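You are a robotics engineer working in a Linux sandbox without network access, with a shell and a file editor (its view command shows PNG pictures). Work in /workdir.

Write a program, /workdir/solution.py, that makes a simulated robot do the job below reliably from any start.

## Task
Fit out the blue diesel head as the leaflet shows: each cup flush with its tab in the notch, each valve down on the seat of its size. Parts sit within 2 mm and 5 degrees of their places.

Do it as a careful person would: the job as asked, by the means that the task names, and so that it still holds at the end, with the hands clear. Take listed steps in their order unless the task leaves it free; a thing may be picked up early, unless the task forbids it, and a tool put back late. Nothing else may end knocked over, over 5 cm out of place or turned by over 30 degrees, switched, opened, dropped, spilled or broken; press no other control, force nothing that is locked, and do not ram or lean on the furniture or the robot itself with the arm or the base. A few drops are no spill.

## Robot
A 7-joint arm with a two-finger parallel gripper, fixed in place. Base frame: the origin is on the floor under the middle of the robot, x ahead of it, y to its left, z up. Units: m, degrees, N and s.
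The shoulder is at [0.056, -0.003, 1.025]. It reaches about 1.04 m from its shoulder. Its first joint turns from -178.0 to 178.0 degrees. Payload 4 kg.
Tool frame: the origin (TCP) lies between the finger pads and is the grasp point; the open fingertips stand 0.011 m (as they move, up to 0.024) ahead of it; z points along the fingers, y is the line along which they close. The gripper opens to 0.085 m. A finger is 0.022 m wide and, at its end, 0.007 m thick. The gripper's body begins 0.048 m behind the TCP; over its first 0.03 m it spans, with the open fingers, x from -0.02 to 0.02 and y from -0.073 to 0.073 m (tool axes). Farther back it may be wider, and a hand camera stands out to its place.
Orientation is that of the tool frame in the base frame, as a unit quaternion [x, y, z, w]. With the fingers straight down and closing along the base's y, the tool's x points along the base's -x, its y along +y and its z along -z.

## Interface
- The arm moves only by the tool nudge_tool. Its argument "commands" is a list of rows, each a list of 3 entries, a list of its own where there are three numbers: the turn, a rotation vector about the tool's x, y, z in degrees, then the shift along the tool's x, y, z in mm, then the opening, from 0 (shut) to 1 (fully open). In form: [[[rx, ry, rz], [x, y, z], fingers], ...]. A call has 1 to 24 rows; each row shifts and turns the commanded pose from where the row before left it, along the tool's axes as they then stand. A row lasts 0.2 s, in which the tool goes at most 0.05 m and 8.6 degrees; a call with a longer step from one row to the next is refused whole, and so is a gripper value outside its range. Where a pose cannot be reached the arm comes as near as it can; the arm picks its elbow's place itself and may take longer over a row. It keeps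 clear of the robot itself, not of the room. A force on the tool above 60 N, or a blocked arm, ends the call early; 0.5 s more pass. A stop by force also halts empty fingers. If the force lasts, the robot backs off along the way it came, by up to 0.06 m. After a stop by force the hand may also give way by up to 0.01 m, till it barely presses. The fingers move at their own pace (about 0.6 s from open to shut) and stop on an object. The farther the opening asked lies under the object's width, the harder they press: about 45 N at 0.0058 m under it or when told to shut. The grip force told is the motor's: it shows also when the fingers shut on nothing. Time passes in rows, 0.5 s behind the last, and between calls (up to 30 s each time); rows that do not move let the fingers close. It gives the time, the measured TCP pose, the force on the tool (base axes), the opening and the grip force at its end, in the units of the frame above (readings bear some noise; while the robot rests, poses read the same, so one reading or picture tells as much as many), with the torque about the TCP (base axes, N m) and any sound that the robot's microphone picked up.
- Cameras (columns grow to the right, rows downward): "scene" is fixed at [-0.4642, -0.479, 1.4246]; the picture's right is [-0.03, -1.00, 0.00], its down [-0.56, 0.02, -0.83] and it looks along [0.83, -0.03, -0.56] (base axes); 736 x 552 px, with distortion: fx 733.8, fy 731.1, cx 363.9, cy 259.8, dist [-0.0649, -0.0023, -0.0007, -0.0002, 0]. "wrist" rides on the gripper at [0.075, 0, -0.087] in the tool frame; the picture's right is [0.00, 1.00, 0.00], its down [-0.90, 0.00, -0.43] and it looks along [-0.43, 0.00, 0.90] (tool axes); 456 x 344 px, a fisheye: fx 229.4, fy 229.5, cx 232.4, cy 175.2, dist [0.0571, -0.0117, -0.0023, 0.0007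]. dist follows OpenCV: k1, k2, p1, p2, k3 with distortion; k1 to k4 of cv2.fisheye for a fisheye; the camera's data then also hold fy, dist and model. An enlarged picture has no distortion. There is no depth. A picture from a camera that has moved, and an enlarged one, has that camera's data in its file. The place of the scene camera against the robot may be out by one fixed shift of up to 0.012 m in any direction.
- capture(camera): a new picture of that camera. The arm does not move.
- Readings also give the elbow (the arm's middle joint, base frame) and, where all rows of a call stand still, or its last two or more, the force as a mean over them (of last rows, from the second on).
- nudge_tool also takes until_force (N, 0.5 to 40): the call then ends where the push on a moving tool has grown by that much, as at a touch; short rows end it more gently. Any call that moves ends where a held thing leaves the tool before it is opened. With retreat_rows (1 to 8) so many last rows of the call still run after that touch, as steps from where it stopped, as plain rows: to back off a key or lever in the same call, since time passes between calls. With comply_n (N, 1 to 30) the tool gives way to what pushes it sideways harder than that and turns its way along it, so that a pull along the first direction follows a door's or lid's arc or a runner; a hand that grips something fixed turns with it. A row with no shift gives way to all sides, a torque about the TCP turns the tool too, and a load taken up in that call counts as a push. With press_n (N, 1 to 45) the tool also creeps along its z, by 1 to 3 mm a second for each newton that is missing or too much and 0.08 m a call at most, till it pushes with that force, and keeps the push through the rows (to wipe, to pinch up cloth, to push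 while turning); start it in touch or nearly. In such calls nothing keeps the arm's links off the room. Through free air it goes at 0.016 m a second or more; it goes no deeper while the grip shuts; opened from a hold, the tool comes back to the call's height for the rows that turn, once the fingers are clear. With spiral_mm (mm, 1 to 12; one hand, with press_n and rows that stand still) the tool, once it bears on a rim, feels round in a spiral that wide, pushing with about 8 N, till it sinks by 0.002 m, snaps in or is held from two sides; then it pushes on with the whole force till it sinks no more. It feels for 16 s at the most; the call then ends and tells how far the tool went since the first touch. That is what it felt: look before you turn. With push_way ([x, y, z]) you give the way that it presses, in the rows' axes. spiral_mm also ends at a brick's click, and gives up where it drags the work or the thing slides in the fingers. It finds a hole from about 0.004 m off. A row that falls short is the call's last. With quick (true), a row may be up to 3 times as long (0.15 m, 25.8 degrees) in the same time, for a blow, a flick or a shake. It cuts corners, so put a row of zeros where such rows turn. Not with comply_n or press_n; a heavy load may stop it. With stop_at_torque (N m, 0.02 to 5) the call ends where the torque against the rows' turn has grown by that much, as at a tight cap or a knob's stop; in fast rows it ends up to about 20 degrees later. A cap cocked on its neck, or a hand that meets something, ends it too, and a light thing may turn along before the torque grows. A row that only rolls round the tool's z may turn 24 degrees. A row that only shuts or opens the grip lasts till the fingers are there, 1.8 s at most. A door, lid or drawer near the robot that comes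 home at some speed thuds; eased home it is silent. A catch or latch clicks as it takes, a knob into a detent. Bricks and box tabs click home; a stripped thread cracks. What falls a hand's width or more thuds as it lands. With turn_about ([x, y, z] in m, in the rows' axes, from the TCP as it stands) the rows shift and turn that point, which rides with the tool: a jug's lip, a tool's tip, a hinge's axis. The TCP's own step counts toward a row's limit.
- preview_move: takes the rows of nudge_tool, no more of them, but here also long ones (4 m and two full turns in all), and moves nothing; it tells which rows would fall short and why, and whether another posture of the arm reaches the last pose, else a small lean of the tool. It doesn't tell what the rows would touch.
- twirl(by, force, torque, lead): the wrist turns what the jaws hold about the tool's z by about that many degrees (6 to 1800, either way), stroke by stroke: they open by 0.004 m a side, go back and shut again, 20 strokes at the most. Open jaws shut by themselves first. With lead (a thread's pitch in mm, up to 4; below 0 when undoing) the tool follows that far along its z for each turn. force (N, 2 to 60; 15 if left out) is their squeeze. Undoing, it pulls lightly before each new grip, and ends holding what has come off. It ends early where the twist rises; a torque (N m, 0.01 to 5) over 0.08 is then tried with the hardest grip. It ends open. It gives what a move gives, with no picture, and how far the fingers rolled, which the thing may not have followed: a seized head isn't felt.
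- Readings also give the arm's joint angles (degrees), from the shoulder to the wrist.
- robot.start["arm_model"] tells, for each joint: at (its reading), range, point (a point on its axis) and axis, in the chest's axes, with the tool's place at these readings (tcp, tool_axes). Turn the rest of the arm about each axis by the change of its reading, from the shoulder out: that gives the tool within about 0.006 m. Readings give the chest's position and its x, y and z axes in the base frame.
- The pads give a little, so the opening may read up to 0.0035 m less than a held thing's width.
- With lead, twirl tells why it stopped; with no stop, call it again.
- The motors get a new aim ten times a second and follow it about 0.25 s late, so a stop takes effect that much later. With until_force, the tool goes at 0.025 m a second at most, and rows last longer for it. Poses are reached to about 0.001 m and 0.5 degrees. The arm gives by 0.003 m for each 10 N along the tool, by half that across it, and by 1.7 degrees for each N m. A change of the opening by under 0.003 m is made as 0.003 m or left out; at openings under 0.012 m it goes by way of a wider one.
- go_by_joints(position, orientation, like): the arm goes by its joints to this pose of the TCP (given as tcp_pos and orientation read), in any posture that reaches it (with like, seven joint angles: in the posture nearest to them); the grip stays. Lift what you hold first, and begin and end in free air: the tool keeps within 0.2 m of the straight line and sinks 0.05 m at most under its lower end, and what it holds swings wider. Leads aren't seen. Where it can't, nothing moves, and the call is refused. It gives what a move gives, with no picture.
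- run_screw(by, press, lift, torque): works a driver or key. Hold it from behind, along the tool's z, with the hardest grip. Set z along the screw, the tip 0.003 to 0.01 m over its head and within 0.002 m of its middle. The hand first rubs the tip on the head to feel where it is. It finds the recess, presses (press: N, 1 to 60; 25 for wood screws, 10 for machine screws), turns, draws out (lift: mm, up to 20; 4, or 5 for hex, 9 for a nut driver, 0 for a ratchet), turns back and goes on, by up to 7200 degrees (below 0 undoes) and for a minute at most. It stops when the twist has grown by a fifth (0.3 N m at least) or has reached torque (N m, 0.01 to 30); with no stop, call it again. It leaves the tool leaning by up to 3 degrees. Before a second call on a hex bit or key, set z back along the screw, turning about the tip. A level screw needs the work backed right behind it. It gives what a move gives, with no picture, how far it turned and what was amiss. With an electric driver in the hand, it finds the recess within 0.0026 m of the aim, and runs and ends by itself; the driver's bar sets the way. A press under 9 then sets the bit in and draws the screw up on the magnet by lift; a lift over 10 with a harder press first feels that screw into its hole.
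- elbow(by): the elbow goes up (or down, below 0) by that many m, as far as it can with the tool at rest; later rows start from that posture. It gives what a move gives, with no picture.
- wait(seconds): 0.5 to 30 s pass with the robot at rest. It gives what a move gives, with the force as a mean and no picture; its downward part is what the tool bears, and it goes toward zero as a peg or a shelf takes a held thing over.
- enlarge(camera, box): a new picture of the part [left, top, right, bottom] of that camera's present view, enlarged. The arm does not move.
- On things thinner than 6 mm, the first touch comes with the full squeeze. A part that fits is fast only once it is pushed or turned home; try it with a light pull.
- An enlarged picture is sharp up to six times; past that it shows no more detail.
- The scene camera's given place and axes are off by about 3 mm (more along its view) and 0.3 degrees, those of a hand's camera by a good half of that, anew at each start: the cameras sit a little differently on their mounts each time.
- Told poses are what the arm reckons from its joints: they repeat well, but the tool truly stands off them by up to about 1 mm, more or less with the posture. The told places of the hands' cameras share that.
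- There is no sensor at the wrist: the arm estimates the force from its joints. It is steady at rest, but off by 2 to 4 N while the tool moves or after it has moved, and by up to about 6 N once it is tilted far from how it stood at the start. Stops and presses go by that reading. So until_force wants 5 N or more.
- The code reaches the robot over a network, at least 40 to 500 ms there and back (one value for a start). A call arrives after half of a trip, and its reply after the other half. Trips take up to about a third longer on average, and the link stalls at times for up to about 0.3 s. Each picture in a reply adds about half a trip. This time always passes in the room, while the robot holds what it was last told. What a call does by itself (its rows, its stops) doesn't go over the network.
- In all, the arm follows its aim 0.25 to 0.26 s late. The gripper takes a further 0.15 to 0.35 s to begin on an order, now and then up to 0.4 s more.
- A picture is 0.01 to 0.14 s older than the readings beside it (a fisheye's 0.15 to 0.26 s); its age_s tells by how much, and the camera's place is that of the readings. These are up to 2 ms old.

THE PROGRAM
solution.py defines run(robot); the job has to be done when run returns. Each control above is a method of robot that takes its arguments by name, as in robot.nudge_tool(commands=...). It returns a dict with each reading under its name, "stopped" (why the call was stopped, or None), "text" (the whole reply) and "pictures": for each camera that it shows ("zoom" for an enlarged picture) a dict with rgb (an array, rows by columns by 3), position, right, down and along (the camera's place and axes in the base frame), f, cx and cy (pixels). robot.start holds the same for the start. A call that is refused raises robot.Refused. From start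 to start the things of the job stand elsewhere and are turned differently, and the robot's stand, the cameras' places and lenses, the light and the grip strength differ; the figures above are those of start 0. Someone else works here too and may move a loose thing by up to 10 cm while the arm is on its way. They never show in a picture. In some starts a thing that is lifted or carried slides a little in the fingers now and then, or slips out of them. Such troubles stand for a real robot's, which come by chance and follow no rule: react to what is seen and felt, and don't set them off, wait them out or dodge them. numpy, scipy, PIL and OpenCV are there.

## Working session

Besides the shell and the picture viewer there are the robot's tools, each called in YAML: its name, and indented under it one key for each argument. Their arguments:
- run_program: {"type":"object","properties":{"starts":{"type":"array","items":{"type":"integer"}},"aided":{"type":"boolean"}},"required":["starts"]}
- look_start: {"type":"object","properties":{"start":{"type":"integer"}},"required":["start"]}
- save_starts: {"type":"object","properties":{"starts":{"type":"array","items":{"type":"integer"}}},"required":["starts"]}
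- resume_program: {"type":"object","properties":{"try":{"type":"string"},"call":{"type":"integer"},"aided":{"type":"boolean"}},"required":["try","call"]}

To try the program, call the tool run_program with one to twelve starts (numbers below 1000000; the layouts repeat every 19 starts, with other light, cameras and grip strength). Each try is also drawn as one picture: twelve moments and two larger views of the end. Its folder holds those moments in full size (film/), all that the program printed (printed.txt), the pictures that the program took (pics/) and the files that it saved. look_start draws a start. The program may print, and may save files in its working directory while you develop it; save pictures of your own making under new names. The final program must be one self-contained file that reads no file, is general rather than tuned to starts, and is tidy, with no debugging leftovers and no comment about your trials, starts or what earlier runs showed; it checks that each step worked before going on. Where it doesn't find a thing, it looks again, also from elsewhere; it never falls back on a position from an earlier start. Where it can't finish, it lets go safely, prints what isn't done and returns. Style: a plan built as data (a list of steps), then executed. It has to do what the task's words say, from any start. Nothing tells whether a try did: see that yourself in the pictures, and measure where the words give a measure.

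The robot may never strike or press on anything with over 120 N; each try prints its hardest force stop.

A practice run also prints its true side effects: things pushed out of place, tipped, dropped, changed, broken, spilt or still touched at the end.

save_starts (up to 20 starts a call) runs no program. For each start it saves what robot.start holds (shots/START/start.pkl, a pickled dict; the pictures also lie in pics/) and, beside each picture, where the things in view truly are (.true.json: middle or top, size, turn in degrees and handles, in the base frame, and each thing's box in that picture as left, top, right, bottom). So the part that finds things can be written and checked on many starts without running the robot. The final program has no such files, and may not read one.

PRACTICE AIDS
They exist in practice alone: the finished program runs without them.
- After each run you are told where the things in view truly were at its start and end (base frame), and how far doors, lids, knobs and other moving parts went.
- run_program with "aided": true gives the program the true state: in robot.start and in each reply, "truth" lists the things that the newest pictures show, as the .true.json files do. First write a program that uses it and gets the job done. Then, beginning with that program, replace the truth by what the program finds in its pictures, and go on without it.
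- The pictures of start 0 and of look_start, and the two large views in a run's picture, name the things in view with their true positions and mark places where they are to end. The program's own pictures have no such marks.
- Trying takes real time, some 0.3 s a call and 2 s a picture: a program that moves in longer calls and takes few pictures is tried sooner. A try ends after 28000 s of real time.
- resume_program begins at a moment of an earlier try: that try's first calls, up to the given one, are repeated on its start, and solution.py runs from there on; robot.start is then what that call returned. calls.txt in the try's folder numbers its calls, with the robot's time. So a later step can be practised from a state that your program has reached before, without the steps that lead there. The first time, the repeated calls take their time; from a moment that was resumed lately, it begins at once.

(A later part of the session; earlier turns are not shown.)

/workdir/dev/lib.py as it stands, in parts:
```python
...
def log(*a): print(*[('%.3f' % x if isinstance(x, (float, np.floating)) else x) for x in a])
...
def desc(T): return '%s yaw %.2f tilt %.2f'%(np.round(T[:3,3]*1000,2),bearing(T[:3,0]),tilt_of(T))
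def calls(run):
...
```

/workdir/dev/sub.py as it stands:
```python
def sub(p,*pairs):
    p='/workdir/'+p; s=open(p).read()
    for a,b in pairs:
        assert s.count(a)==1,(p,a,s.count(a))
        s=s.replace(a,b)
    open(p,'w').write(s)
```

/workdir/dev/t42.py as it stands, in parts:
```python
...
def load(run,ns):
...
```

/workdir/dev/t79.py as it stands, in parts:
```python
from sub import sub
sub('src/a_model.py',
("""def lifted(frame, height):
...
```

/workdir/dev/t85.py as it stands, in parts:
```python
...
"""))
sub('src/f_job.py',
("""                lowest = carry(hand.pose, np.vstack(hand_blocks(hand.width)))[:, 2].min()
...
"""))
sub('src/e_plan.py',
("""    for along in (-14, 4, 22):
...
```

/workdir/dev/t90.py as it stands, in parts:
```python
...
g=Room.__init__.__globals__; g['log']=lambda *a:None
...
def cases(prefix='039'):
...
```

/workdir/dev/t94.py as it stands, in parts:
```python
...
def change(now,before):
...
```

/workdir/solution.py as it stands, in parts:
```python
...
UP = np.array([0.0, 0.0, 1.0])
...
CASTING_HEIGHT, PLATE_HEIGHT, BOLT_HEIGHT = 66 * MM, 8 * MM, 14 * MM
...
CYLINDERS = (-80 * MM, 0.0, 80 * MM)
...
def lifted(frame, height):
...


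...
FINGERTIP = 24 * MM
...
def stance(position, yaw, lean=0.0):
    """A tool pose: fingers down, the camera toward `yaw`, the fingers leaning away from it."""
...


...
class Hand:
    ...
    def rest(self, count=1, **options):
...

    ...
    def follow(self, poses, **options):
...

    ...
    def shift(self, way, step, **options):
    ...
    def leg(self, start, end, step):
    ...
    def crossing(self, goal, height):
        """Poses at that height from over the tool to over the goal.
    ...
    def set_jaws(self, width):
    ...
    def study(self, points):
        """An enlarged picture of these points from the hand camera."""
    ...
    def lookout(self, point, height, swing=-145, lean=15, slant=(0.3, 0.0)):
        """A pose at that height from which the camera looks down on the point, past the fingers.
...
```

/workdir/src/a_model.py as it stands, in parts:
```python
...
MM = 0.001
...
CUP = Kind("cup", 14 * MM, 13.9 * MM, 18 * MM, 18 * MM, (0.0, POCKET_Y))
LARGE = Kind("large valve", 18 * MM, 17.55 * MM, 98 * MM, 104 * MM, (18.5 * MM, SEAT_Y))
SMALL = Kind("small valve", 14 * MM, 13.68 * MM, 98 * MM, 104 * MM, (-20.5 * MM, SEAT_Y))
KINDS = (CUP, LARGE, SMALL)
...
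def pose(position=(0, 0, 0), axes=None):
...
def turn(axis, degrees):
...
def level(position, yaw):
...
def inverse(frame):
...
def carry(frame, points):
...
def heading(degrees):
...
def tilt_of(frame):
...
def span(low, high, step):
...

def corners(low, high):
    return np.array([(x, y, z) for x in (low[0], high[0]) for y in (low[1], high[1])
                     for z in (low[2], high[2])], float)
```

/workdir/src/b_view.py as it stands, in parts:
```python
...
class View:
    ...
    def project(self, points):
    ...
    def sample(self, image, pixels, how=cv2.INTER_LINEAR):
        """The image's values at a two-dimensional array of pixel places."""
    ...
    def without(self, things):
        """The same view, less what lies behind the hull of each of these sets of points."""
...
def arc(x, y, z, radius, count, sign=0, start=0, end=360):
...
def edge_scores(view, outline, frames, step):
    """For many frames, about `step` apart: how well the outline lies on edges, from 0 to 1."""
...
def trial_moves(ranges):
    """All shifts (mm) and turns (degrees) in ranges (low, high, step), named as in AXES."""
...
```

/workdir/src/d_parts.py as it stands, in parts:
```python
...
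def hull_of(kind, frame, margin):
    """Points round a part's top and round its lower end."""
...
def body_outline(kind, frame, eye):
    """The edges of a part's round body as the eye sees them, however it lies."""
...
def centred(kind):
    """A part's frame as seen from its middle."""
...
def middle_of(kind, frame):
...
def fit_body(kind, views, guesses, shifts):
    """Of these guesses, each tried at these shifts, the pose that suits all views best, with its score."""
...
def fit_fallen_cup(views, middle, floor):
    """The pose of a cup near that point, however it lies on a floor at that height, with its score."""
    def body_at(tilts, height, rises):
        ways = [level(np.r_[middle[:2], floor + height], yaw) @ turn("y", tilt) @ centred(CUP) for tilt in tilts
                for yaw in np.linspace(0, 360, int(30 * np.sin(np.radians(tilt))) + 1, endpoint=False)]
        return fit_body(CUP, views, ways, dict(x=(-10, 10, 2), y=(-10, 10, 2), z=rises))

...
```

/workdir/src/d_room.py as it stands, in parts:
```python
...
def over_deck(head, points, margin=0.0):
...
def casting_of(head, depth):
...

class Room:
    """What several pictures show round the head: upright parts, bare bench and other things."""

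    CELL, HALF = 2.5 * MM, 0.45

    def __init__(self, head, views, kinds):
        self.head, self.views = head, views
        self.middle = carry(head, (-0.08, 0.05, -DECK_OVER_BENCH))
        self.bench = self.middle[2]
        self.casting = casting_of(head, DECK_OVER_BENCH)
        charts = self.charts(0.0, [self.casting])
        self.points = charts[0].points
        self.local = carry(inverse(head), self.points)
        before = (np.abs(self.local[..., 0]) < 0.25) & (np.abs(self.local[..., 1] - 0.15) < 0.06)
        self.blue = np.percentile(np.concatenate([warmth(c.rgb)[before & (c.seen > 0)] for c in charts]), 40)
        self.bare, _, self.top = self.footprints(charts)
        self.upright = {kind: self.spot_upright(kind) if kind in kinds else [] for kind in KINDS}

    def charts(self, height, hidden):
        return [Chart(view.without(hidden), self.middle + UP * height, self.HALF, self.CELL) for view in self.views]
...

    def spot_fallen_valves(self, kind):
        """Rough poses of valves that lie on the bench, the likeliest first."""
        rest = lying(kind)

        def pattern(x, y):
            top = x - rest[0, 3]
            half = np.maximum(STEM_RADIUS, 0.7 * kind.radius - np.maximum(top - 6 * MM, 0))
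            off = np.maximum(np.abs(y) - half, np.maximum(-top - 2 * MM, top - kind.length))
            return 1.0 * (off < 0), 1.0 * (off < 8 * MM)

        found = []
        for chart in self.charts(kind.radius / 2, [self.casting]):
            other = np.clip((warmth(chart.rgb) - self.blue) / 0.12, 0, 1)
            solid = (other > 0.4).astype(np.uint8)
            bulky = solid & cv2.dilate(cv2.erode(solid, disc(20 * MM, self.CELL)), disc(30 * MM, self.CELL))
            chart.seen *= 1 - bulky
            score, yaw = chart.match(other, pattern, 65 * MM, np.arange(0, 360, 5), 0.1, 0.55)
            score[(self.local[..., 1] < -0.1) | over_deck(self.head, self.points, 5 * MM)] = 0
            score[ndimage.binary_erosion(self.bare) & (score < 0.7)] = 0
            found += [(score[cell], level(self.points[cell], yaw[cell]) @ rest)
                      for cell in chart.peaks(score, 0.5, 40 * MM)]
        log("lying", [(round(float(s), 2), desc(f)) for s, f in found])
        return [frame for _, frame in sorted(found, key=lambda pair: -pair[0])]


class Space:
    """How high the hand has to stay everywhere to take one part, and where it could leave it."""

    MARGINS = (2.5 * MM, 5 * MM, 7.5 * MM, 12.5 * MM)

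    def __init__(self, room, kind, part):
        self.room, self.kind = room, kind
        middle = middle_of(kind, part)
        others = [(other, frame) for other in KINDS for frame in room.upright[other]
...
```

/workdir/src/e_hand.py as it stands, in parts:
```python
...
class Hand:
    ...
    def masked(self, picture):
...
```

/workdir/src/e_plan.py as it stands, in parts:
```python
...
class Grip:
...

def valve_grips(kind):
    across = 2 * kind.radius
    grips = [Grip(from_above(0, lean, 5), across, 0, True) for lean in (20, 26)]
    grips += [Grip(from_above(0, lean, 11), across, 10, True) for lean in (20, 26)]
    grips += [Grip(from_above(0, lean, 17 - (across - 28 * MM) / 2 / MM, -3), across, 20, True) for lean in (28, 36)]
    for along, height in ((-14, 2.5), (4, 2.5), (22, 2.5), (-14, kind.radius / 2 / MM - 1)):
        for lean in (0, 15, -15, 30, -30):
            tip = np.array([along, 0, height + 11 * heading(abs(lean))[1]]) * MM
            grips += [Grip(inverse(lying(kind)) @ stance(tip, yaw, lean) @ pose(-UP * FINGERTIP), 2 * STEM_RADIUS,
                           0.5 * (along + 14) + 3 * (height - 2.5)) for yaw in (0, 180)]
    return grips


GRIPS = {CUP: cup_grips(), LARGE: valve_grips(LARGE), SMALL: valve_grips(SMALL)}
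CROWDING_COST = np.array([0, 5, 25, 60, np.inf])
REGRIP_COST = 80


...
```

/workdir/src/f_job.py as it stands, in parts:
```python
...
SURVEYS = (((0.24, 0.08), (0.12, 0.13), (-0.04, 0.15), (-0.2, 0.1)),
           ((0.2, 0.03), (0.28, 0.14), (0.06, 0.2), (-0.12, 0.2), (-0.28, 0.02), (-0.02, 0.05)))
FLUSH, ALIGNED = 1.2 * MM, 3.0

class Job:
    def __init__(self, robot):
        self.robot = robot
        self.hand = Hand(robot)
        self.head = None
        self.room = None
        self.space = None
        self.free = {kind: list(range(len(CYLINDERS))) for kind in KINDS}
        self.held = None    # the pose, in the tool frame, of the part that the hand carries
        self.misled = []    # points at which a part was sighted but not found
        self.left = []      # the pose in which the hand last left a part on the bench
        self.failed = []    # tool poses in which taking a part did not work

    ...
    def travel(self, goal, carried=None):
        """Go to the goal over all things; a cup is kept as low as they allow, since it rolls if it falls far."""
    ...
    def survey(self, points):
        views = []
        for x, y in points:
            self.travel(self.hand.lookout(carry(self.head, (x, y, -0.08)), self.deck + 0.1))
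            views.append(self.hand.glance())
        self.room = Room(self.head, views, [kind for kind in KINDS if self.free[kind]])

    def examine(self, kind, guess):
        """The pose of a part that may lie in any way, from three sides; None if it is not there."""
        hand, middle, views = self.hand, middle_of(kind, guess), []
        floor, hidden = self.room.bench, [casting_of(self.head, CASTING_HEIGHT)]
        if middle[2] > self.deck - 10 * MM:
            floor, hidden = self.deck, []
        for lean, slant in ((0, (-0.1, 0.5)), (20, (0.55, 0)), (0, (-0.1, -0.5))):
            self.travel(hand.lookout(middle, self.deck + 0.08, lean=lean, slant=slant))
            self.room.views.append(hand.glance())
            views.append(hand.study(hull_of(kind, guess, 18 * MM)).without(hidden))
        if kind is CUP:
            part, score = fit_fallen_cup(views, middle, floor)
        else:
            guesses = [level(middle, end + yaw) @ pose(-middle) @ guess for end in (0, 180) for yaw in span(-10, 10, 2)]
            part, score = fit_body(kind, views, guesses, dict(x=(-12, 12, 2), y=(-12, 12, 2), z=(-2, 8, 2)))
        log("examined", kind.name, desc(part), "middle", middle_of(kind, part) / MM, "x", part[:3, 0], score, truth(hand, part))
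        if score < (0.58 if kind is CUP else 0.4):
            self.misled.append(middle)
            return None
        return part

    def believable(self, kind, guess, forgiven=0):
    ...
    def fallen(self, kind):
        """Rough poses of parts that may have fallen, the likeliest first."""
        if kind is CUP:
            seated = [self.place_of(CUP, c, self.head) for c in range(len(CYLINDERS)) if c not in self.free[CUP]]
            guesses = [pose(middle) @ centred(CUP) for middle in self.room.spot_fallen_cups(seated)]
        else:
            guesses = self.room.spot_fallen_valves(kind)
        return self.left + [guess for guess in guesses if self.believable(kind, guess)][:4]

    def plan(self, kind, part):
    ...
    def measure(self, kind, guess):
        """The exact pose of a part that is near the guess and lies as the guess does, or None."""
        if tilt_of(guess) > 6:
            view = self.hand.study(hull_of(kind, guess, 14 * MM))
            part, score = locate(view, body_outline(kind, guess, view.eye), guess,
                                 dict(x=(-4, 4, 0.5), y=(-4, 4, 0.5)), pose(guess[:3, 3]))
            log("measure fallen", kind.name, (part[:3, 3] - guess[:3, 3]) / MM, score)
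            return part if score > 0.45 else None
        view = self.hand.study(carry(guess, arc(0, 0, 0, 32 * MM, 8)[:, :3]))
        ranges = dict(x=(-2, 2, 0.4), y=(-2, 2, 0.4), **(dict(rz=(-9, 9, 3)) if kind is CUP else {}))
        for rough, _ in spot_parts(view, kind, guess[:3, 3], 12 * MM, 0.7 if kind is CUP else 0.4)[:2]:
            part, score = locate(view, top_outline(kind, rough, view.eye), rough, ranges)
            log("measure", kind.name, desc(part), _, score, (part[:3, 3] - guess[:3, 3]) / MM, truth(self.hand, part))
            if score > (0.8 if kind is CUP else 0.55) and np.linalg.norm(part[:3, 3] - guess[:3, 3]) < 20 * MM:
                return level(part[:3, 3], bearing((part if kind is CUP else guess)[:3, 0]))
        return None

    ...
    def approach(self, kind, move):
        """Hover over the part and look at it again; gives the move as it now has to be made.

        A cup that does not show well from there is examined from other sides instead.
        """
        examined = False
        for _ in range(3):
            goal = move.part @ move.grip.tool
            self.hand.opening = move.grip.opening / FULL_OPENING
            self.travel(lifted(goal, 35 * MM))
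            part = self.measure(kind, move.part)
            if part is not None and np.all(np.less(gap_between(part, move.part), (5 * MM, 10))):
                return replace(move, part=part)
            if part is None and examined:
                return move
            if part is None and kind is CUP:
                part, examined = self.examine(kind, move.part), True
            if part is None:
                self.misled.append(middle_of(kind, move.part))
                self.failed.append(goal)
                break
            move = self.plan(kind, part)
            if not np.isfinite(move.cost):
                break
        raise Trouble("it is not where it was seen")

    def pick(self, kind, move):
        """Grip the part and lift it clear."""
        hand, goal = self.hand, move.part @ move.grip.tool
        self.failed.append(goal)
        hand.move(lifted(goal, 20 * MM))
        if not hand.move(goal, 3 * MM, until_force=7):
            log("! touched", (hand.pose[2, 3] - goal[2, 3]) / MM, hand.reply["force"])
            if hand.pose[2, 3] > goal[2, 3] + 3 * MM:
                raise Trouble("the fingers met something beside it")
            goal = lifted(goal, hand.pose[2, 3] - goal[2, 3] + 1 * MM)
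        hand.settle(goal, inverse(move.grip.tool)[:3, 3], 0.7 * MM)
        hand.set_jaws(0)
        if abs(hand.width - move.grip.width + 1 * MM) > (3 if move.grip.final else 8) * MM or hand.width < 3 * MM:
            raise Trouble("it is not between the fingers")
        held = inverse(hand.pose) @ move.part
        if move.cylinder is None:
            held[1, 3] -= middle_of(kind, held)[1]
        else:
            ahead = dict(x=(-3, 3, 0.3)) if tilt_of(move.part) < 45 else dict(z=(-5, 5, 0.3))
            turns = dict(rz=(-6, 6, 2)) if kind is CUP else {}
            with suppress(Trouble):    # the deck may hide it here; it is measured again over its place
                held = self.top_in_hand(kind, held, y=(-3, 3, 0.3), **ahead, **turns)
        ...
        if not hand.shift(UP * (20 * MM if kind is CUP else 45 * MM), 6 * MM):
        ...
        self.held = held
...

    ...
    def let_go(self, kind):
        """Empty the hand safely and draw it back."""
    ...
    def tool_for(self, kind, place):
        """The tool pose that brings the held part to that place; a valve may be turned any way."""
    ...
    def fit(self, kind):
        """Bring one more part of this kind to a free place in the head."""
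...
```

```bash
cd /workdir/dev && python3 - <<'E'
from sub import sub
s=open('/workdir/src/d_room.py').read()
a=s.index('    def spot_fallen_valves'); b=s.index('class Space:')
new='''    def novel(self, earlier, points):
        """For each of these points: how much the pictures agree that it is part of a new, thin thing."""
        heads = [hull_of(kind, frame, 2 * MM)[:12] for kind in KINDS for frame in self.upright[kind]]
        low = points[..., 2] < self.head[2, 3]
        total, count = -1.0, 0.5    # a point that no picture shows counts for little
        for view in (view.without(heads) for view in self.views):
            pixels = view.project(points)
            seen = np.where(low, *(view.sample(v.free, pixels, cv2.INTER_NEAREST)
                                   for v in (view.without([self.casting]), view)))
            before = min(earlier.views, key=lambda other: np.linalg.norm(other.eye - view.eye))
            total, count = total + seen * np.log(novelty(view, before, points) + 0.05), count + seen
        return np.exp(total / count) * ~(low & over_deck(self.head, points))

    def spot_fallen_valves(self, kind, earlier):
        """Rough poses of valves that have fallen since an earlier look, however they lie; the likeliest first."""
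        cell, shape, origin = 3 * MM, (210, 125, 46), self.head @ pose((-0.36, -0.07, -0.112))
        points = carry(origin, np.stack(np.indices(shape), -1) * cell)
        volume = self.novel(earlier, points.reshape(shape[0], -1, 3)).reshape(shape)
        found = []
        for strength, rod in rods_in(volume, 14, 12):
            middle = origin @ pose(rod[:3, 3] * cell, rod[:3, :3])
            views = [view.without([self.casting] * int(middle[2, 3] < self.head[2, 3])) for view in self.views]
            for frame in (middle @ turn("x", end) @ centred(kind) for end in (0, 180)):
                trials = frame @ trial_moves(dict(x=(-2, 2, 2), y=(-2, 2, 2), z=(-18, 24, 2)))
                scores = sum(edge_scores(view, body_outline(kind, frame, view.eye), trials, 1.5 * MM) for view in views)
                found.append((scores.max() * strength ** 3, trials[np.argmax(scores)]))
        found.sort(key=lambda pair: -pair[0])
        log("lying", [(round(float(s), 2), desc(f)) for s, f in found[:4]])
        return [frame for _, frame in found]


'''
s=s[:a]+new+s[b:]
s=s.replace('''class Room:
''','''def novelty(view, earlier, points):
    """How much each point looks like part of a thin thing that the earlier picture does not show."""
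    def marked(change):
        return np.tanh(np.hypot(change.mean(axis=-1) / 20, (change[..., 0] - change[..., 2]) / 10))

    now, then = (cv2.GaussianBlur(15 * np.sqrt(some.rgb + 4), (0, 0), 0.8) for some in (view, earlier))
    thin, pixels = marked(now - cv2.medianBlur(now.astype(np.uint8), 17)), view.project(points)
    return np.minimum(view.sample(cv2.GaussianBlur(thin, (0, 0), 0.7), pixels),
                      marked(view.sample(now, pixels) - earlier.sample(then, earlier.project(points))))


def rods_in(volume, half, count):
    """The strongest straight rods, `half` cells to each end, with their strengths; z runs along each rod."""
    ways = np.array(attitudes(span(0, 90, 6), 60))
    seeds = np.stack(np.unravel_index(np.argsort(-volume, axis=None)[:6000], volume.shape), -1)
    padded = np.sqrt(np.pad(volume, half), dtype=np.float32)
    strides = np.array(padded.strides) // padded.itemsize
    strengths = sum(padded.ravel()[((seeds + half) @ strides)[:, None] + np.rint(step * ways[:, :3, 2]).astype(int) @ strides]
                    for step in np.linspace(-half, half, 11)) / 11
    rods = []
    for index in np.argsort(-strengths.max(axis=1)):
        rod = pose(seeds[index]) @ ways[np.argmax(strengths[index])]
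        if all(np.linalg.norm(rod[:3, 3] - other[:3, 3]) > half / 2 or abs(rod[:3, 2] @ other[:3, 2]) < 0.95
               for _, other in rods):
            rods.append((strengths[index].max(), rod))
        if len(rods) == count:
            break
    return rods


class Room:
''')
open('/workdir/src/d_room.py','w').write(s)
sub('src/a_model.py',('''def corners(''','''def attitudes(tilts, around):
    """Turns that tip the z axis by these angles, evenly to all sides: to `around` of them where it lies level."""
    return [turn("z", yaw) @ turn("y", tilt) for tilt in tilts
            for yaw in np.linspace(0, 360, int(around * heading(tilt)[1]) + 1, endpoint=False)]


def corners('''))
sub('src/d_parts.py',('''        ways = [level(np.r_[middle[:2], floor + height], yaw) @ turn("y", tilt) @ centred(CUP) for tilt in tilts
                for yaw in np.linspace(0, 360, int(30 * np.sin(np.radians(tilt))) + 1, endpoint=False)]
''','''        ways = [pose(np.r_[middle[:2], floor + height]) @ way @ centred(CUP) for way in attitudes(tilts, 30)]
'''))
E
cat > t95.py <<'E'
from t90 import *
from multiprocessing import Pool
TV=pickle.load(open('/workdir/dev/truevalves.pkl','rb'))
def first(name,hand):
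    run,n=name.split(':'); C=calls(run)
    ns=[i for i in range(int(n)) if C[i][0]=='capture' and C[i][1]['camera']=='wrist']
    ns=ns[1:5] if 'last' not in sys.argv else ns[-4:]
    class E: views=[]
    E.views=[]
    for i in ns:
        hand.width=[c[2]['width'] for c in C[:i] if 'width' in c[2]][-1]; E.views.append(hand.masked(pic(C[i][2])))
    return E
cs=cases(); NV=5 if 'five' in sys.argv else 4
def one(i):
    cv2.setNumThreads(1)
    name,kind,head,hand,views,T=cs[i]; P=TV[name]; res=[]
    if not any(p[3] for p in P): return res
    room=Room(head,views[:NV],[LARGE,SMALL]); before=first(name,hand)
    if 'last' not in sys.argv:
        room.views=[v.without([hull_of(LARGE,f2,0)[:12] for _,f2,_,n2 in P if not n2]+[carry(f2,np.vstack([arc(0,0,z,4*MM,6)[:,:3] for z in (0,-0.098)])) for _,f2,_,n2 in P if not n2]) for v in room.views]
    for k,f,s,new in P:
        if not new: continue
        kind=LARGE if 'large' in k else SMALL
        t0=time.time(); out=room.spot_fallen_valves(kind,before)
        def near(g,f): return np.linalg.norm(middle_of(kind,g)-middle_of(kind,f))<0.025 and abs(g[:3,2]@f[:3,2])>0.95
        out=[o for o in out if near(o,f) or not any(near(o,f2) for _,f2,_,_ in P)]
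        r=[i for i,o in enumerate(out) if near(o,f)]
        o=out[r[0]] if r else None
        res.append((r[0] if r else 99,' '.join(map(str,(name[9:],k[:1],(carry(inverse(head),middle_of(LARGE,f))*1000+(0,0,115)).round(),'%.0f'%tilt_of(f),'rank',r[:1],'' if o is None else 'err %s %.0fdeg'%((1000*carry(inverse(f),middle_of(kind,o))+(0,0,49)).round(),np.degrees(np.arccos(o[:3,2]@f[:3,2]))),'%.1fs'%(time.time()-t0))))))
    return res
if __name__=='__main__':
    R=sum(Pool(2).map(one,range(len(cs))),[])
    for r,t in R:
        if r>0 or 'all' in sys.argv: print(t)
    print(sorted(r for r,_ in R))
E
python3 t95.py all; python3 t95.py five
```

```text
0:141 l [-90.  99.  49.] 180 rank [0] err [ 1. -2.  1.] 0deg 2.9s
0:171 l [67. 83. 11.] 81 rank [0] err [ 7.  3. -8.] 17deg 2.7s
0:201 l [-16. 119.  11.] 81 rank [0] err [  2.  -1. -24.] 177deg 2.5s
0:260 s [-18.  90.  13.] 89 rank [0] err [-1. -1.  0.] 1deg 2.5s
0:260 l [-25. 118.  10.] 82 rank []  2.5s
12:163 l [111. 124.  49.] 80 rank [0] err [-1.  1.  6.] 14deg 2.8s
12:163 l [-26.  16. 119.] 89 rank [0] err [-2.  6. -2.] 4deg 2.7s
12:192 l [47. 95. 11.] 81 rank [0] err [ 0. -0. -2.] 9deg 2.7s
15:119 l [128. 106.  78.] 40 rank []  2.8s
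15:148 l [-169.  213.    6.] 78 rank []  2.8s
15:220 s [56. 78.  8.] 84 rank []  2.8s
15:220 l [138. 117.  50.] 81 rank [0] err [-1. -1.  3.] 10deg 2.7s
15:249 s [55. 73.  8.] 84 rank [1] err [ 8. -1.  8.] 8deg 2.3s
15:249 s [-9. 90. 13.] 90 rank [0] err [-3.  1. -8.] 168deg 2.4s
17:159 l [-189.  153.   10.] 81 rank [0] err [ 1.  1. -1.] 4deg 2.5s
17:189 l [-45. 133.  10.] 81 rank [0] err [-1.  0. -2.] 9deg 2.4s
17:218 l [-44. 179.  10.] 81 rank [0] err [-7.  0. -5.] 9deg 2.6s
17:276 s [  2. 109.   8.] 84 rank [0] err [-6. -3.  3.] 7deg 3.0s
2:164 l [109.  71.  86.] 17 rank []  3.0s
2:195 l [ -3. 125.  11.] 81 rank [0] err [-1. -1. -0.] 3deg 3.0s
2:224 s [ 70. 147.   9.] 84 rank [1] err [ 9. -1.  2.] 7deg 2.6s
2:224 l [-63.  77.  11.] 81 rank [0] err [-0.  1.  2.] 4deg 2.5s
2:253 s [ 40. 101.   9.] 84 rank [0] err [-0. -2.  2.] 0deg 2.5s
2:282 s [ 28. 135.   9.] 84 rank [0] err [-3. -1.  1.] 3deg 2.6s
2:282 s [33. 96.  9.] 84 rank [0] err [-4. -3.  1.] 0deg 2.5s
4:220 s [-151.   68.    9.] 84 rank [0] err [ 5.  3. -2.] 3deg 2.6s
4:249 s [ 66. 104.  49.] 84 rank [0] err [-4.  1.  1.] 6deg 2.6s
7:239 l [133. 130.  51.] 81 rank []  2.7s
7:268 s [ -2. 109.   9.] 84 rank [0] err [-0. -1.  0.] 0deg 2.8s
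9:150 l [  8. 138.  30.] 57 rank [0] err [ 1. -1.  1.] 4deg 2.6s
9:269 l [-31.  24. 120.] 89 rank [0] err [-5.  0. 10.] 1deg 2.6s
9:269 s [-91.  99.   9.] 84 rank [0] err [-0.  0.  2.] 0deg 2.3s
[0, 0, 0, 0, 0, 0, 0, 0, 0, 0, 0, 0, 0, 0, 0, 0, 0, 0, 0, 0, 0, 0, 0, 0, 1, 1, 99, 99, 99, 99, 99, 99]
0:260 l [-25. 118.  10.] 82 rank []  3.0s
15:119 l [128. 106.  78.] 40 rank []  2.5s
15:148 l [-169.  213.    6.] 78 rank []  2.5s
15:220 s [56. 78.  8.] 84 rank []  3.0s
15:249 s [55. 73.  8.] 84 rank [2] err [ 8. -1. 11.] 8deg 3.1s
2:164 l [109.  71.  86.] 17 rank [7] err [  4.   2. -17.] 168deg 2.8s
2:224 s [ 70. 147.   9.] 84 rank [4] err [-5. -1. -1.] 12deg 2.8s
7:239 l [133. 130.  51.] 81 rank [13] err [11. -6. -2.] 162deg 3.6s
[0, 0, 0, 0, 0, 0, 0, 0, 0, 0, 0, 0, 0, 0, 0, 0, 0, 0, 0, 0, 0, 0, 0, 0, 2, 4, 7, 13, 99, 99, 99, 99]
```

```bash
cd /workdir/dev && python3 - <<'E'
from sub import sub
s=open('/workdir/src/d_parts.py').read()
s+='''

def fit_fallen_valve(kind, views, guess):
    """The pose of a valve that lies about as the guess does, or end for end, with its score."""
    middle = guess @ inverse(centred(kind))
    guesses = [middle @ way @ pose(UP * slide * MM) @ centred(kind)
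               for way in attitudes((0, 5, 10, 15, 165, 170, 175, 180), 70) for slide in (-15, 0, 15)]
    return fit_body(kind, views, guesses, dict(x=(-8, 8, 2), y=(-8, 8, 2), z=(-8, 8, 2)))
'''
open('/workdir/src/d_parts.py','w').write(s)
sub('src/f_job.py',
('''        self.room = None
''','''        self.room = None
        self.first = None   # the room as it was first seen
'''),
('''        self.room = Room(self.head, views, [kind for kind in KINDS if self.free[kind]])
''','''        self.room = Room(self.head, views, [kind for kind in KINDS if self.free[kind]])
        self.first = self.first or self.room
'''),
('''            views.append(hand.study(hull_of(kind, guess, 18 * MM)).without(hidden))
        if kind is CUP:
            part, score = fit_fallen_cup(views, middle, floor)
        else:
            guesses = [level(middle, end + yaw) @ pose(-middle) @ guess for end in (0, 180) for yaw in span(-10, 10, 2)]
            part, score = fit_body(kind, views, guesses, dict(x=(-12, 12, 2), y=(-12, 12, 2), z=(-2, 8, 2)))
''','''            views.append(hand.study(around).without(hidden))
        part, score = fit_fallen_cup(views, middle, floor) if kind is CUP else fit_fallen_valve(kind, views, guess)
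'''),
('''        floor, hidden = self.room.bench, [casting_of(self.head, CASTING_HEIGHT)]
''','''        around = np.vstack([hull_of(kind, guess, 18 * MM), arc(*middle, kind.length / 2 + 20 * MM, 8)[:, :3]])
        floor, hidden = self.room.bench, [casting_of(self.head, CASTING_HEIGHT)] + self.room.valve_heads
'''),
('self.room.spot_fallen_valves(kind)','self.room.spot_fallen_valves(kind, self.first)'),
('''        if move.cylinder is None:
            held[1, 3] -= middle_of(kind, held)[1]
        else:
''','''        if move.cylinder is None:
            held[1, 3] -= middle_of(kind, held)[1] if kind is CUP else 0
        else:
'''),
('''        A cup that does not show well from there is examined from other sides instead.''','''        A cup or a fallen valve that does not show well from there is examined from other sides instead.'''),
('''            if part is None and kind is CUP:
''','''            if part is None and (kind is CUP or tilt_of(move.part) > UPRIGHT):
'''),
('if tilt_of(guess) > 6:','if tilt_of(guess) > UPRIGHT:'),
('FLUSH, ALIGNED = 1.2 * MM, 3.0','FLUSH, ALIGNED, UPRIGHT = 1.2 * MM, 3.0, 6.0'),
)
sub('src/d_room.py',
('''        heads = [hull_of(kind, frame, 2 * MM)[:12] for kind in KINDS for frame in self.upright[kind]]
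''',''),
('view.without(heads)','view.without(self.valve_heads)'),
('''if kind in kinds else [] for kind in KINDS}
''','''if kind in kinds else [] for kind in KINDS}
        self.valve_heads = [hull_of(kind, frame, 2 * MM)[:12] for kind in (LARGE, SMALL) for frame in self.upright[kind]]
'''))
sub('src/e_plan.py',
('''def valve_grips(kind):
    across = 2 * kind.radius
''','''def valve_grips(kind):
    """Grips on the rim for setting a valve in, and others on its stem or its faces for fetching a fallen one."""
    across = 2 * kind.radius
'''),
('''    for along, height in ((-14, 2.5), (4, 2.5), (22, 2.5), (-14, kind.radius / 2 / MM - 1)):
        for lean in (0, 15, -15, 30, -30):
''','''    for along, height in ((-14, 2.5), (4, 2.5), (22, 2.5), (-14, kind.radius / 2 / MM - 1)):
        for lean in (0, 15, -15, 30, -30) + (45, -45, 55, -55) * (along > 20):
'''),
('''for yaw in (0, 180)]
    return grips


GRIPS''','''for yaw in (0, 180)]
    for below, off_axis, yaws, width, cost in ((32, -2.5, (0, 180), 7, 25), (4, 6, (90, 270), 8, 40)):
        grips += [Grip(pose(-UP * below * MM) @ turn("y", 90) @ stance(UP * (off_axis * MM + FINGERTIP), yaw),
                       width * MM, cost) for yaw in yaws]
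    return grips


GRIPS'''))
E
cat > /workdir/dev/exp_vrec.py <<'E'

def lies(job):
    seen = {}
    for pt in SURVEYS[0][1:3]:
        job.travel(job.hand.lookout(carry(job.head, (*pt, -0.08)), job.deck + 0.1))
        for t in job.robot.capture(camera="wrist").get("truth") or []:
            if 'valve' in t['name'] and 'block' not in t['name'] and abs(t['tilt']) > 3: seen[t['name'] + str(np.round(t['centre'], 2))] = t
    for t in seen.values(): log("LIES", t['name'][:5], (carry(inverse(job.head), t['centre']) / MM + (0, 0, 115)).round(), t['tilt'])
    return [t for t in seen.values() if t['centre'][2] < 0.7]
def vtumble(job, kind, seed):
    hand = job.hand
    rng = np.random.default_rng([int(abs(job.robot.start["pictures"]["scene"]["f"]) * 1000), seed, SEED])
    job.misled, job.left, job.failed = [], [], []
    try:
        job.survey(SURVEYS[0])
        parts = job.room.upright[kind]
        if not parts: return
        move = job.approach(kind, min((job.plan(kind, p) for p in parts), key=lambda m: m.cost))
        job.pick(kind, move)
        plain = job.head @ level((CYLINDERS[move.cylinder] + np.sign(kind.place[0]) * 36 * MM, 28 * MM, 0), 90)
        goal = lifted(job.tool_for(kind, plain), kind.length + 28 * MM)
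        way = hand.crossing(goal, job.deck + 40 * MM + kind.length)
        poses = hand.leg(hand.pose, way[0], 20 * MM) + list(way[1:])
        n = int(rng.integers(5, len(poses) + 1))
        hand.follow(poses[:n])
        at = carry(inverse(job.head), carry(hand.pose @ job.held, -UP * kind.length)) / MM + (0, 0, 115)
        hand.set_jaws(hand.width + 0.008); job.held = None
        hand.rest(10); hand.shift(UP * 0.03, 0.02)
        log("TUMBLED", kind.name[:5], n, len(poses), at.round())
        lies(job)
    except Trouble as t:
        log("TROUBLE in tumble", t); job.let_go(kind)
def tryfit(job, kind):
    try: job.fit(kind); log("FITTED")
    except (Trouble, Missing) as t: log("LOST", t); job.free[kind].pop()
_moves = Job.moves
def moves(self, kind):
    if kind is not CUP and len(self.room.upright[kind]) < len(self.free[kind]):
        for guess in self.fallen(kind):
            if not self.believable(kind, guess): continue
            part = self.examine(kind, guess)
            if part is not None: yield self.plan(kind, part)
        return
    yield from _moves(self, kind)
Job.moves = moves
SEED = 1
PLAN = PLAN[:6] + [step for n, kind in enumerate((LARGE,) * 3 + (SMALL,) * 3) for step in [("tumble", vtumble, (kind, n)), ("fit", tryfit, (kind,))]]
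E
cd /workdir; cat src/[a-z]_*.py dev/exp_vrec.py > solution.py && python3 -m py_compile solution.py && cd dev && python3 - <<'E'
from lib import *
for k in (LARGE,):
    for g in GRIPS[k][-4:]: print(carry(g.tool,UP*FINGERTIP)*1000, g.tool[:3,2], g.tool[:3,1], g.width)
    print(len(GRIPS[k]))
E
```

```text
[ -2.5  -0.  -32. ] [-1. -0. -0.] [ 0. -1.  0.] 0.007
[ -2.5   0.  -32. ] [-1.  0. -0.] [ 0.  1. -0.] 0.007
[ 6. -0. -4.] [-1. -0. -0.] [ 0. -0. -1.] 0.008
[ 6.  0. -4.] [-1.  0. -0.] [-0.  0.  1.] 0.008
58
```

run_program:
  starts: [0,2,5,9,12,17]
  aided: true

```text
start 0: the program ran to its end; ended at 2020 s after 1076 calls; force stops 0; side effects: none; picture: runs/040_start0/film.png
truly, at the start (base frame, m): large intake valve middle [0.329, -0.446, 0.795], turned -139.0 degrees; small exhaust valve middle [0.371, -0.41, 0.795], turned -139.0 degrees; precombustion cup middle [0.206, -0.569, 0.749], turned -86.0 degrees; large intake valve middle [0.335, -0.369, 0.795], turned -139.0 degrees; small exhaust valve middle [0.287, -0.482, 0.795], turned -139.0 degrees; precombustion cup middle [0.156, -0.616, 0.749], turned -154.0 degrees; large intake valve middle [0.252, -0.441, 0.795], turned -139.0 degrees; small exhaust valve middle [0.294, -0.405, 0.795], turned -139.0 degrees; precombustion cup middle [0.136, -0.787, 0.749], turned -68.0 degrees; valve block middle [0.311, -0.426, 0.76], turned -139.0 degrees
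truly, at the end (base frame, m): large intake valve middle [0.329, -0.446, 0.795], turned -139.0 degrees; small exhaust valve middle [0.371, -0.41, 0.795], turned -139.0 degrees; precombustion cup middle [0.249, -0.658, 0.846], turned -134.0 degrees; large intake valve middle [0.335, -0.369, 0.795], turned -139.0 degrees; small exhaust valve middle [0.287, -0.482, 0.795], turned -139.0 degrees; precombustion cup middle [0.305, -0.601, 0.846], turned -136.0 degrees; large intake valve middle [0.252, -0.441, 0.795], turned -139.0 degrees; small exhaust valve middle [0.294, -0.405, 0.795], turned -139.0 degrees; precombustion cup middle [0.261, -0.584, 0.754], turned -130.0 degrees; leaflet middle [0.46, -0.75, 0.873], turned -137.0 degrees; valve block middle [0.311, -0.426, 0.76], turned -139.0 degrees
cup: it is not where it was seen; trying again
cup: the arm was stopped on its way: stopped in row 6: the held thing left the tool; the commanded pose is now the measured one; trying again
cup: the arm was stopped on its way: stopped in row 4: the held thing left the tool; the commanded pose is now the measured one; trying again
cup: the arm was stopped on its way: stopped in row 11: the held thing left the tool; the commanded pose is now the measured one; trying again
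cup: the arm was stopped on its way: stopped in row 3: the held thing left the tool; the commanded pose is now the measured one; trying again
cup: the arm was stopped on its way: stopped in row 9: the held thing left the tool; the commanded pose is now the measured one; trying again
cup: the arm was stopped on its way: stopped in row 5: the held thing left the tool; the commanded pose is now the measured one; trying again
cup: it is not where it was seen; trying again
cup: it is not where it was seen; trying again
cup: it is not where it was seen; trying again
cup: it is not where it was seen; trying again
cup: it is not where it was seen; trying again
cup: it is not where it was seen; trying again
cup: it is not where it was seen; trying again
cup: it is not where it was seen; trying again
cup: it is not where it was seen; trying again
cup: it is not where it was seen; trying again
cup: it is not where it was seen; trying again
cup: it is not where it was seen; trying again
cup: it is not where it was seen; trying again
cup: it is not where it was seen; trying again
cup: it is not where it was seen; trying again
cup: it is not where it was seen; trying again
Stopped at 'fit cup 3': the cup could not be fitted.
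Not done: fit cup 3; tumble; fit; tumble; fit; tumble; fit; tumble; fit; tumble; fit; tumble; fit.

start 2: the program ran to its end; ended at 2038 s after 906 calls; force stops 0; side effects: diesel intake on the floor; diesel exhaust on the floor; diesel intake was dropped, not set down; diesel intake was dropped, not set down; diesel exhaust was dropped, not set down; picture: runs/040_start2/film.png
truly, at the start (base frame, m): large intake valve middle [0.36, -0.432, 0.795], turned -137.0 degrees; small exhaust valve middle [0.4, -0.395, 0.795], turned -137.0 degrees; precombustion cup middle [0.243, -0.532, 0.749], turned -79.0 degrees; large intake valve middle [0.363, -0.355, 0.795], turned -137.0 degrees; small exhaust valve middle [0.32, -0.47, 0.795], turned -137.0 degrees; precombustion cup middle [0.201, -0.573, 0.749], turned -130.0 degrees; large intake valve middle [0.283, -0.431, 0.795], turned -137.0 degrees; small exhaust valve middle [0.323, -0.393, 0.795], turned -137.0 degrees; precombustion cup middle [0.16, -0.739, 0.749], turned -80.0 degrees
truly, at the end (base frame, m): small exhaust valve middle [-0.056, -0.403, 0.009], turned 91.0 degrees; precombustion cup middle [0.362, -0.545, 0.846], turned -135.0 degrees; large intake valve middle [0.29, -0.674, 0.806], turned -176.0 degrees; small exhaust valve middle [0.263, -0.702, 0.806], turned -178.0 degrees; precombustion cup middle [0.249, -0.658, 0.846], turned -132.0 degrees; large intake valve middle [0.347, -0.618, 0.806], turned 175.0 degrees; small exhaust valve middle [0.321, -0.543, 0.754], turned 43.0 degrees; precombustion cup middle [0.305, -0.602, 0.846], turned -136.0 degrees; leaflet middle [0.472, -0.734, 0.873], turned -136.0 degrees; new gear middle [0.066, -0.903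, 0.778], turned -135.0 degrees; valve block middle [0.342, -0.413, 0.76], turned -137.0 degrees; stubby screwdriver middle [-0.074, -0.81, 0.756], turned -127.0 degrees; screw block middle [-0.014, -0.87, 0.747], turned -135.0 degrees; gear block middle [0.043, -0.926, 0.755], turned -135.0 degrees; new gear middle [0.019, -0.95, 0.778], turned -135.0 degrees
small valve: it is not between the fingers; trying again
small valve: it is not where it was seen; trying again
small valve: it is not where it was seen; trying again
All cups and valves are fitted.

start 5: the program ran to its end; ended at 1673 s after 832 calls; force stops 0; side effects: diesel exhaust on the floor; diesel intake on the floor; diesel exhaust was dropped, not set down; diesel intake was dropped, not set down; diesel intake was dropped, not set down; picture: runs/040_start5/film.png
truly, at the start (base frame, m): large intake valve middle [0.298, -0.504, 0.795], turned -135.0 degrees; small exhaust valve middle [0.337, -0.466, 0.795], turned -135.0 degrees; precombustion cup middle [0.181, -0.573, 0.749], turned -88.0 degrees; large intake valve middle [0.299, -0.427, 0.795], turned -135.0 degrees; small exhaust valve middle [0.259, -0.543, 0.795], turned -135.0 degrees; precombustion cup middle [0.15, -0.621, 0.749], turned -157.0 degrees; large intake valve middle [0.221, -0.504, 0.795], turned -135.0 degrees; small exhaust valve middle [0.26, -0.466, 0.795], turned -135.0 degrees; precombustion cup middle [0.091, -0.636, 0.749], turned -38.0 degrees; valve block middle [0.279, -0.485, 0.76], turned -135.0 degrees
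truly, at the end (base frame, m): large intake valve middle [0.295, -0.515, 0.787], turned -167.0 degrees; small exhaust valve middle [0.313, -0.545, 0.787], turned 174.0 degrees; precombustion cup middle [0.248, -0.658, 0.846], turned -132.0 degrees; large intake valve middle [0.253, -0.59, 0.75], turned 122.0 degrees; small exhaust valve middle [-0.245, -0.445, 0.009], turned -71.0 degrees; precombustion cup middle [0.362, -0.545, 0.846], turned -137.0 degrees; small exhaust valve middle [0.234, -0.572, 0.755], turned 69.0 degrees; precombustion cup middle [0.305, -0.602, 0.846], turned -132.0 degrees; leaflet middle [0.455, -0.743, 0.873], turned -136.0 degrees; valve block middle [0.279, -0.485, 0.76], turned -135.0 degrees
large valve: the fingers met something beside it; trying again
All cups and valves are fitted.

start 9: the program ran to its end; ended at 1550 s after 748 calls; force stops 0; side effects: diesel intake on the floor; diesel exhaust on the floor; diesel exhaust on the floor; picture: runs/040_start9/film.png
truly, at the start (base frame, m): large intake valve middle [0.318, -0.448, 0.795], turned -134.0 degrees; small exhaust valve middle [0.356, -0.409, 0.795], turned -134.0 degrees; precombustion cup middle [0.184, -0.517, 0.749], turned -77.0 degrees; large intake valve middle [0.318, -0.371, 0.795], turned -134.0 degrees; small exhaust valve middle [0.28, -0.488, 0.795], turned -134.0 degrees; precombustion cup middle [0.224, -0.557, 0.749], turned -136.0 degrees; large intake valve middle [0.241, -0.45, 0.795], turned -134.0 degrees; small exhaust valve middle [0.279, -0.411, 0.795], turned -134.0 degrees; precombustion cup middle [0.106, -0.696, 0.749], turned -93.0 degrees; valve block middle [0.299, -0.429, 0.76], turned -134.0 degrees
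truly, at the end (base frame, m): precombustion cup middle [0.361, -0.545, 0.846], turned -136.0 degrees; large intake valve middle [0.272, -0.597, 0.756], turned 108.0 degrees; small exhaust valve middle [0.263, -0.702, 0.806], turned 150.0 degrees; precombustion cup middle [0.248, -0.658, 0.846], turned -137.0 degrees; large intake valve middle [0.29, -0.674, 0.806], turned -30.0 degrees; precombustion cup middle [0.304, -0.602, 0.846], turned -132.0 degrees; leaflet middle [0.476, -0.73, 0.873], turned -138.0 degrees; valve block middle [0.299, -0.429, 0.76], turned -134.0 degrees; new gear middle [0.066, -0.903, 0.778], turned -135.0 degrees; gear block middle [0.042, -0.926, 0.755], turned -135.0 degrees; screw block middle [-0.014, -0.87, 0.747], turned -135.0 degrees; new gear middle [0.019, -0.95, 0.778], turned -135.0 degrees; stubby screwdriver middle [-0.074, -0.81, 0.756], turned -127.0 degrees
cup: it is not where it was seen; trying again
All cups and valves are fitted.

start 12: the program ran to its end; ended at 1448 s after 737 calls; force stops 0; side effects: diesel exhaust on the floor; diesel intake was dropped, not set down; diesel intake was dropped, not set down; diesel exhaust was dropped, not set down; diesel exhaust was dropped, not set down; diesel intake was dropped, not set down; picture: runs/040_start12/film.png
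truly, at the start (base frame, m): large intake valve middle [0.32, -0.445, 0.795], turned -141.0 degrees; small exhaust valve middle [0.363, -0.41, 0.795], turned -141.0 degrees; precombustion cup middle [0.148, -0.719, 0.749], turned -120.0 degrees; large intake valve middle [0.329, -0.368, 0.795], turned -141.0 degrees; small exhaust valve middle [0.277, -0.479, 0.795], turned -141.0 degrees; precombustion cup middle [0.247, -0.551, 0.749], turned -166.0 degrees; large intake valve middle [0.243, -0.437, 0.795], turned -141.0 degrees; small exhaust valve middle [0.286, -0.403, 0.795], turned -141.0 degrees; precombustion cup middle [0.151, -0.605, 0.749], turned -107.0 degrees
truly, at the end (base frame, m): large intake valve middle [0.291, -0.528, 0.751], turned 127.0 degrees; small exhaust valve middle [0.298, -0.519, 0.773], turned 53.0 degrees; precombustion cup middle [0.249, -0.658, 0.846], turned -137.0 degrees; large intake valve middle [0.29, -0.674, 0.806], turned -178.0 degrees; small exhaust valve middle [0.088, -0.568, 0.743], turned -135.0 degrees; precombustion cup middle [0.362, -0.545, 0.846], turned -138.0 degrees; large intake valve middle [0.347, -0.618, 0.806], turned 11.0 degrees; precombustion cup middle [0.305, -0.602, 0.846], turned -134.0 degrees; valve block middle [0.303, -0.424, 0.76], turned -141.0 degrees; leaflet middle [0.449, -0.754, 0.873], turned -133.0 degrees
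cup: it did not come up with the fingers; trying again
All cups and valves are fitted.

start 17: the program ran to its end; ended at 2505 s after 960 calls; force stops 0; side effects: diesel intake on the floor; diesel exhaust was dropped, not set down; diesel intake was dropped, not set down; diesel intake was dropped, not set down; picture: runs/040_start17/film.png
truly, at the start (base frame, m): large intake valve middle [0.347, -0.45, 0.795], turned -144.0 degrees; small exhaust valve middle [0.391, -0.418, 0.795], turned -144.0 degrees; precombustion cup middle [0.199, -0.564, 0.749], turned -100.0 degrees; large intake valve middle [0.359, -0.374, 0.795], turned -144.0 degrees; small exhaust valve middle [0.303, -0.483, 0.795], turned -144.0 degrees; precombustion cup middle [0.189, -0.762, 0.749], turned -136.0 degrees; large intake valve middle [0.271, -0.44, 0.795], turned -144.0 degrees; small exhaust valve middle [0.315, -0.407, 0.795], turned -144.0 degrees; precombustion cup middle [0.077, -0.717, 0.749], turned -107.0 degrees; valve block middle [0.331, -0.429, 0.76], turned -144.0 degrees
truly, at the end (base frame, m): large intake valve middle [0.323, -0.513, 0.751], turned -173.0 degrees; small exhaust valve middle [0.397, -0.47, 0.754], turned -42.0 degrees; precombustion cup middle [0.248, -0.658, 0.846], turned -134.0 degrees; large intake valve middle [0.439, -0.144, 0.011], turned 149.0 degrees; small exhaust valve middle [0.319, -0.645, 0.806], turned -84.0 degrees; precombustion cup middle [0.362, -0.545, 0.846], turned -136.0 degrees; large intake valve middle [0.29, -0.674, 0.806], turned 2.0 degrees; small exhaust valve middle [0.263, -0.702, 0.806], turned -150.0 degrees; precombustion cup middle [0.305, -0.602, 0.846], turned -135.0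 degrees; valve block middle [0.331, -0.429, 0.76], turned -143.0 degrees; leaflet middle [0.452, -0.758, 0.873], turned -134.0 degrees
large valve: it is not where it was seen; trying again
small valve: it is not between the fingers; trying again
All cups and valves are fitted.
```

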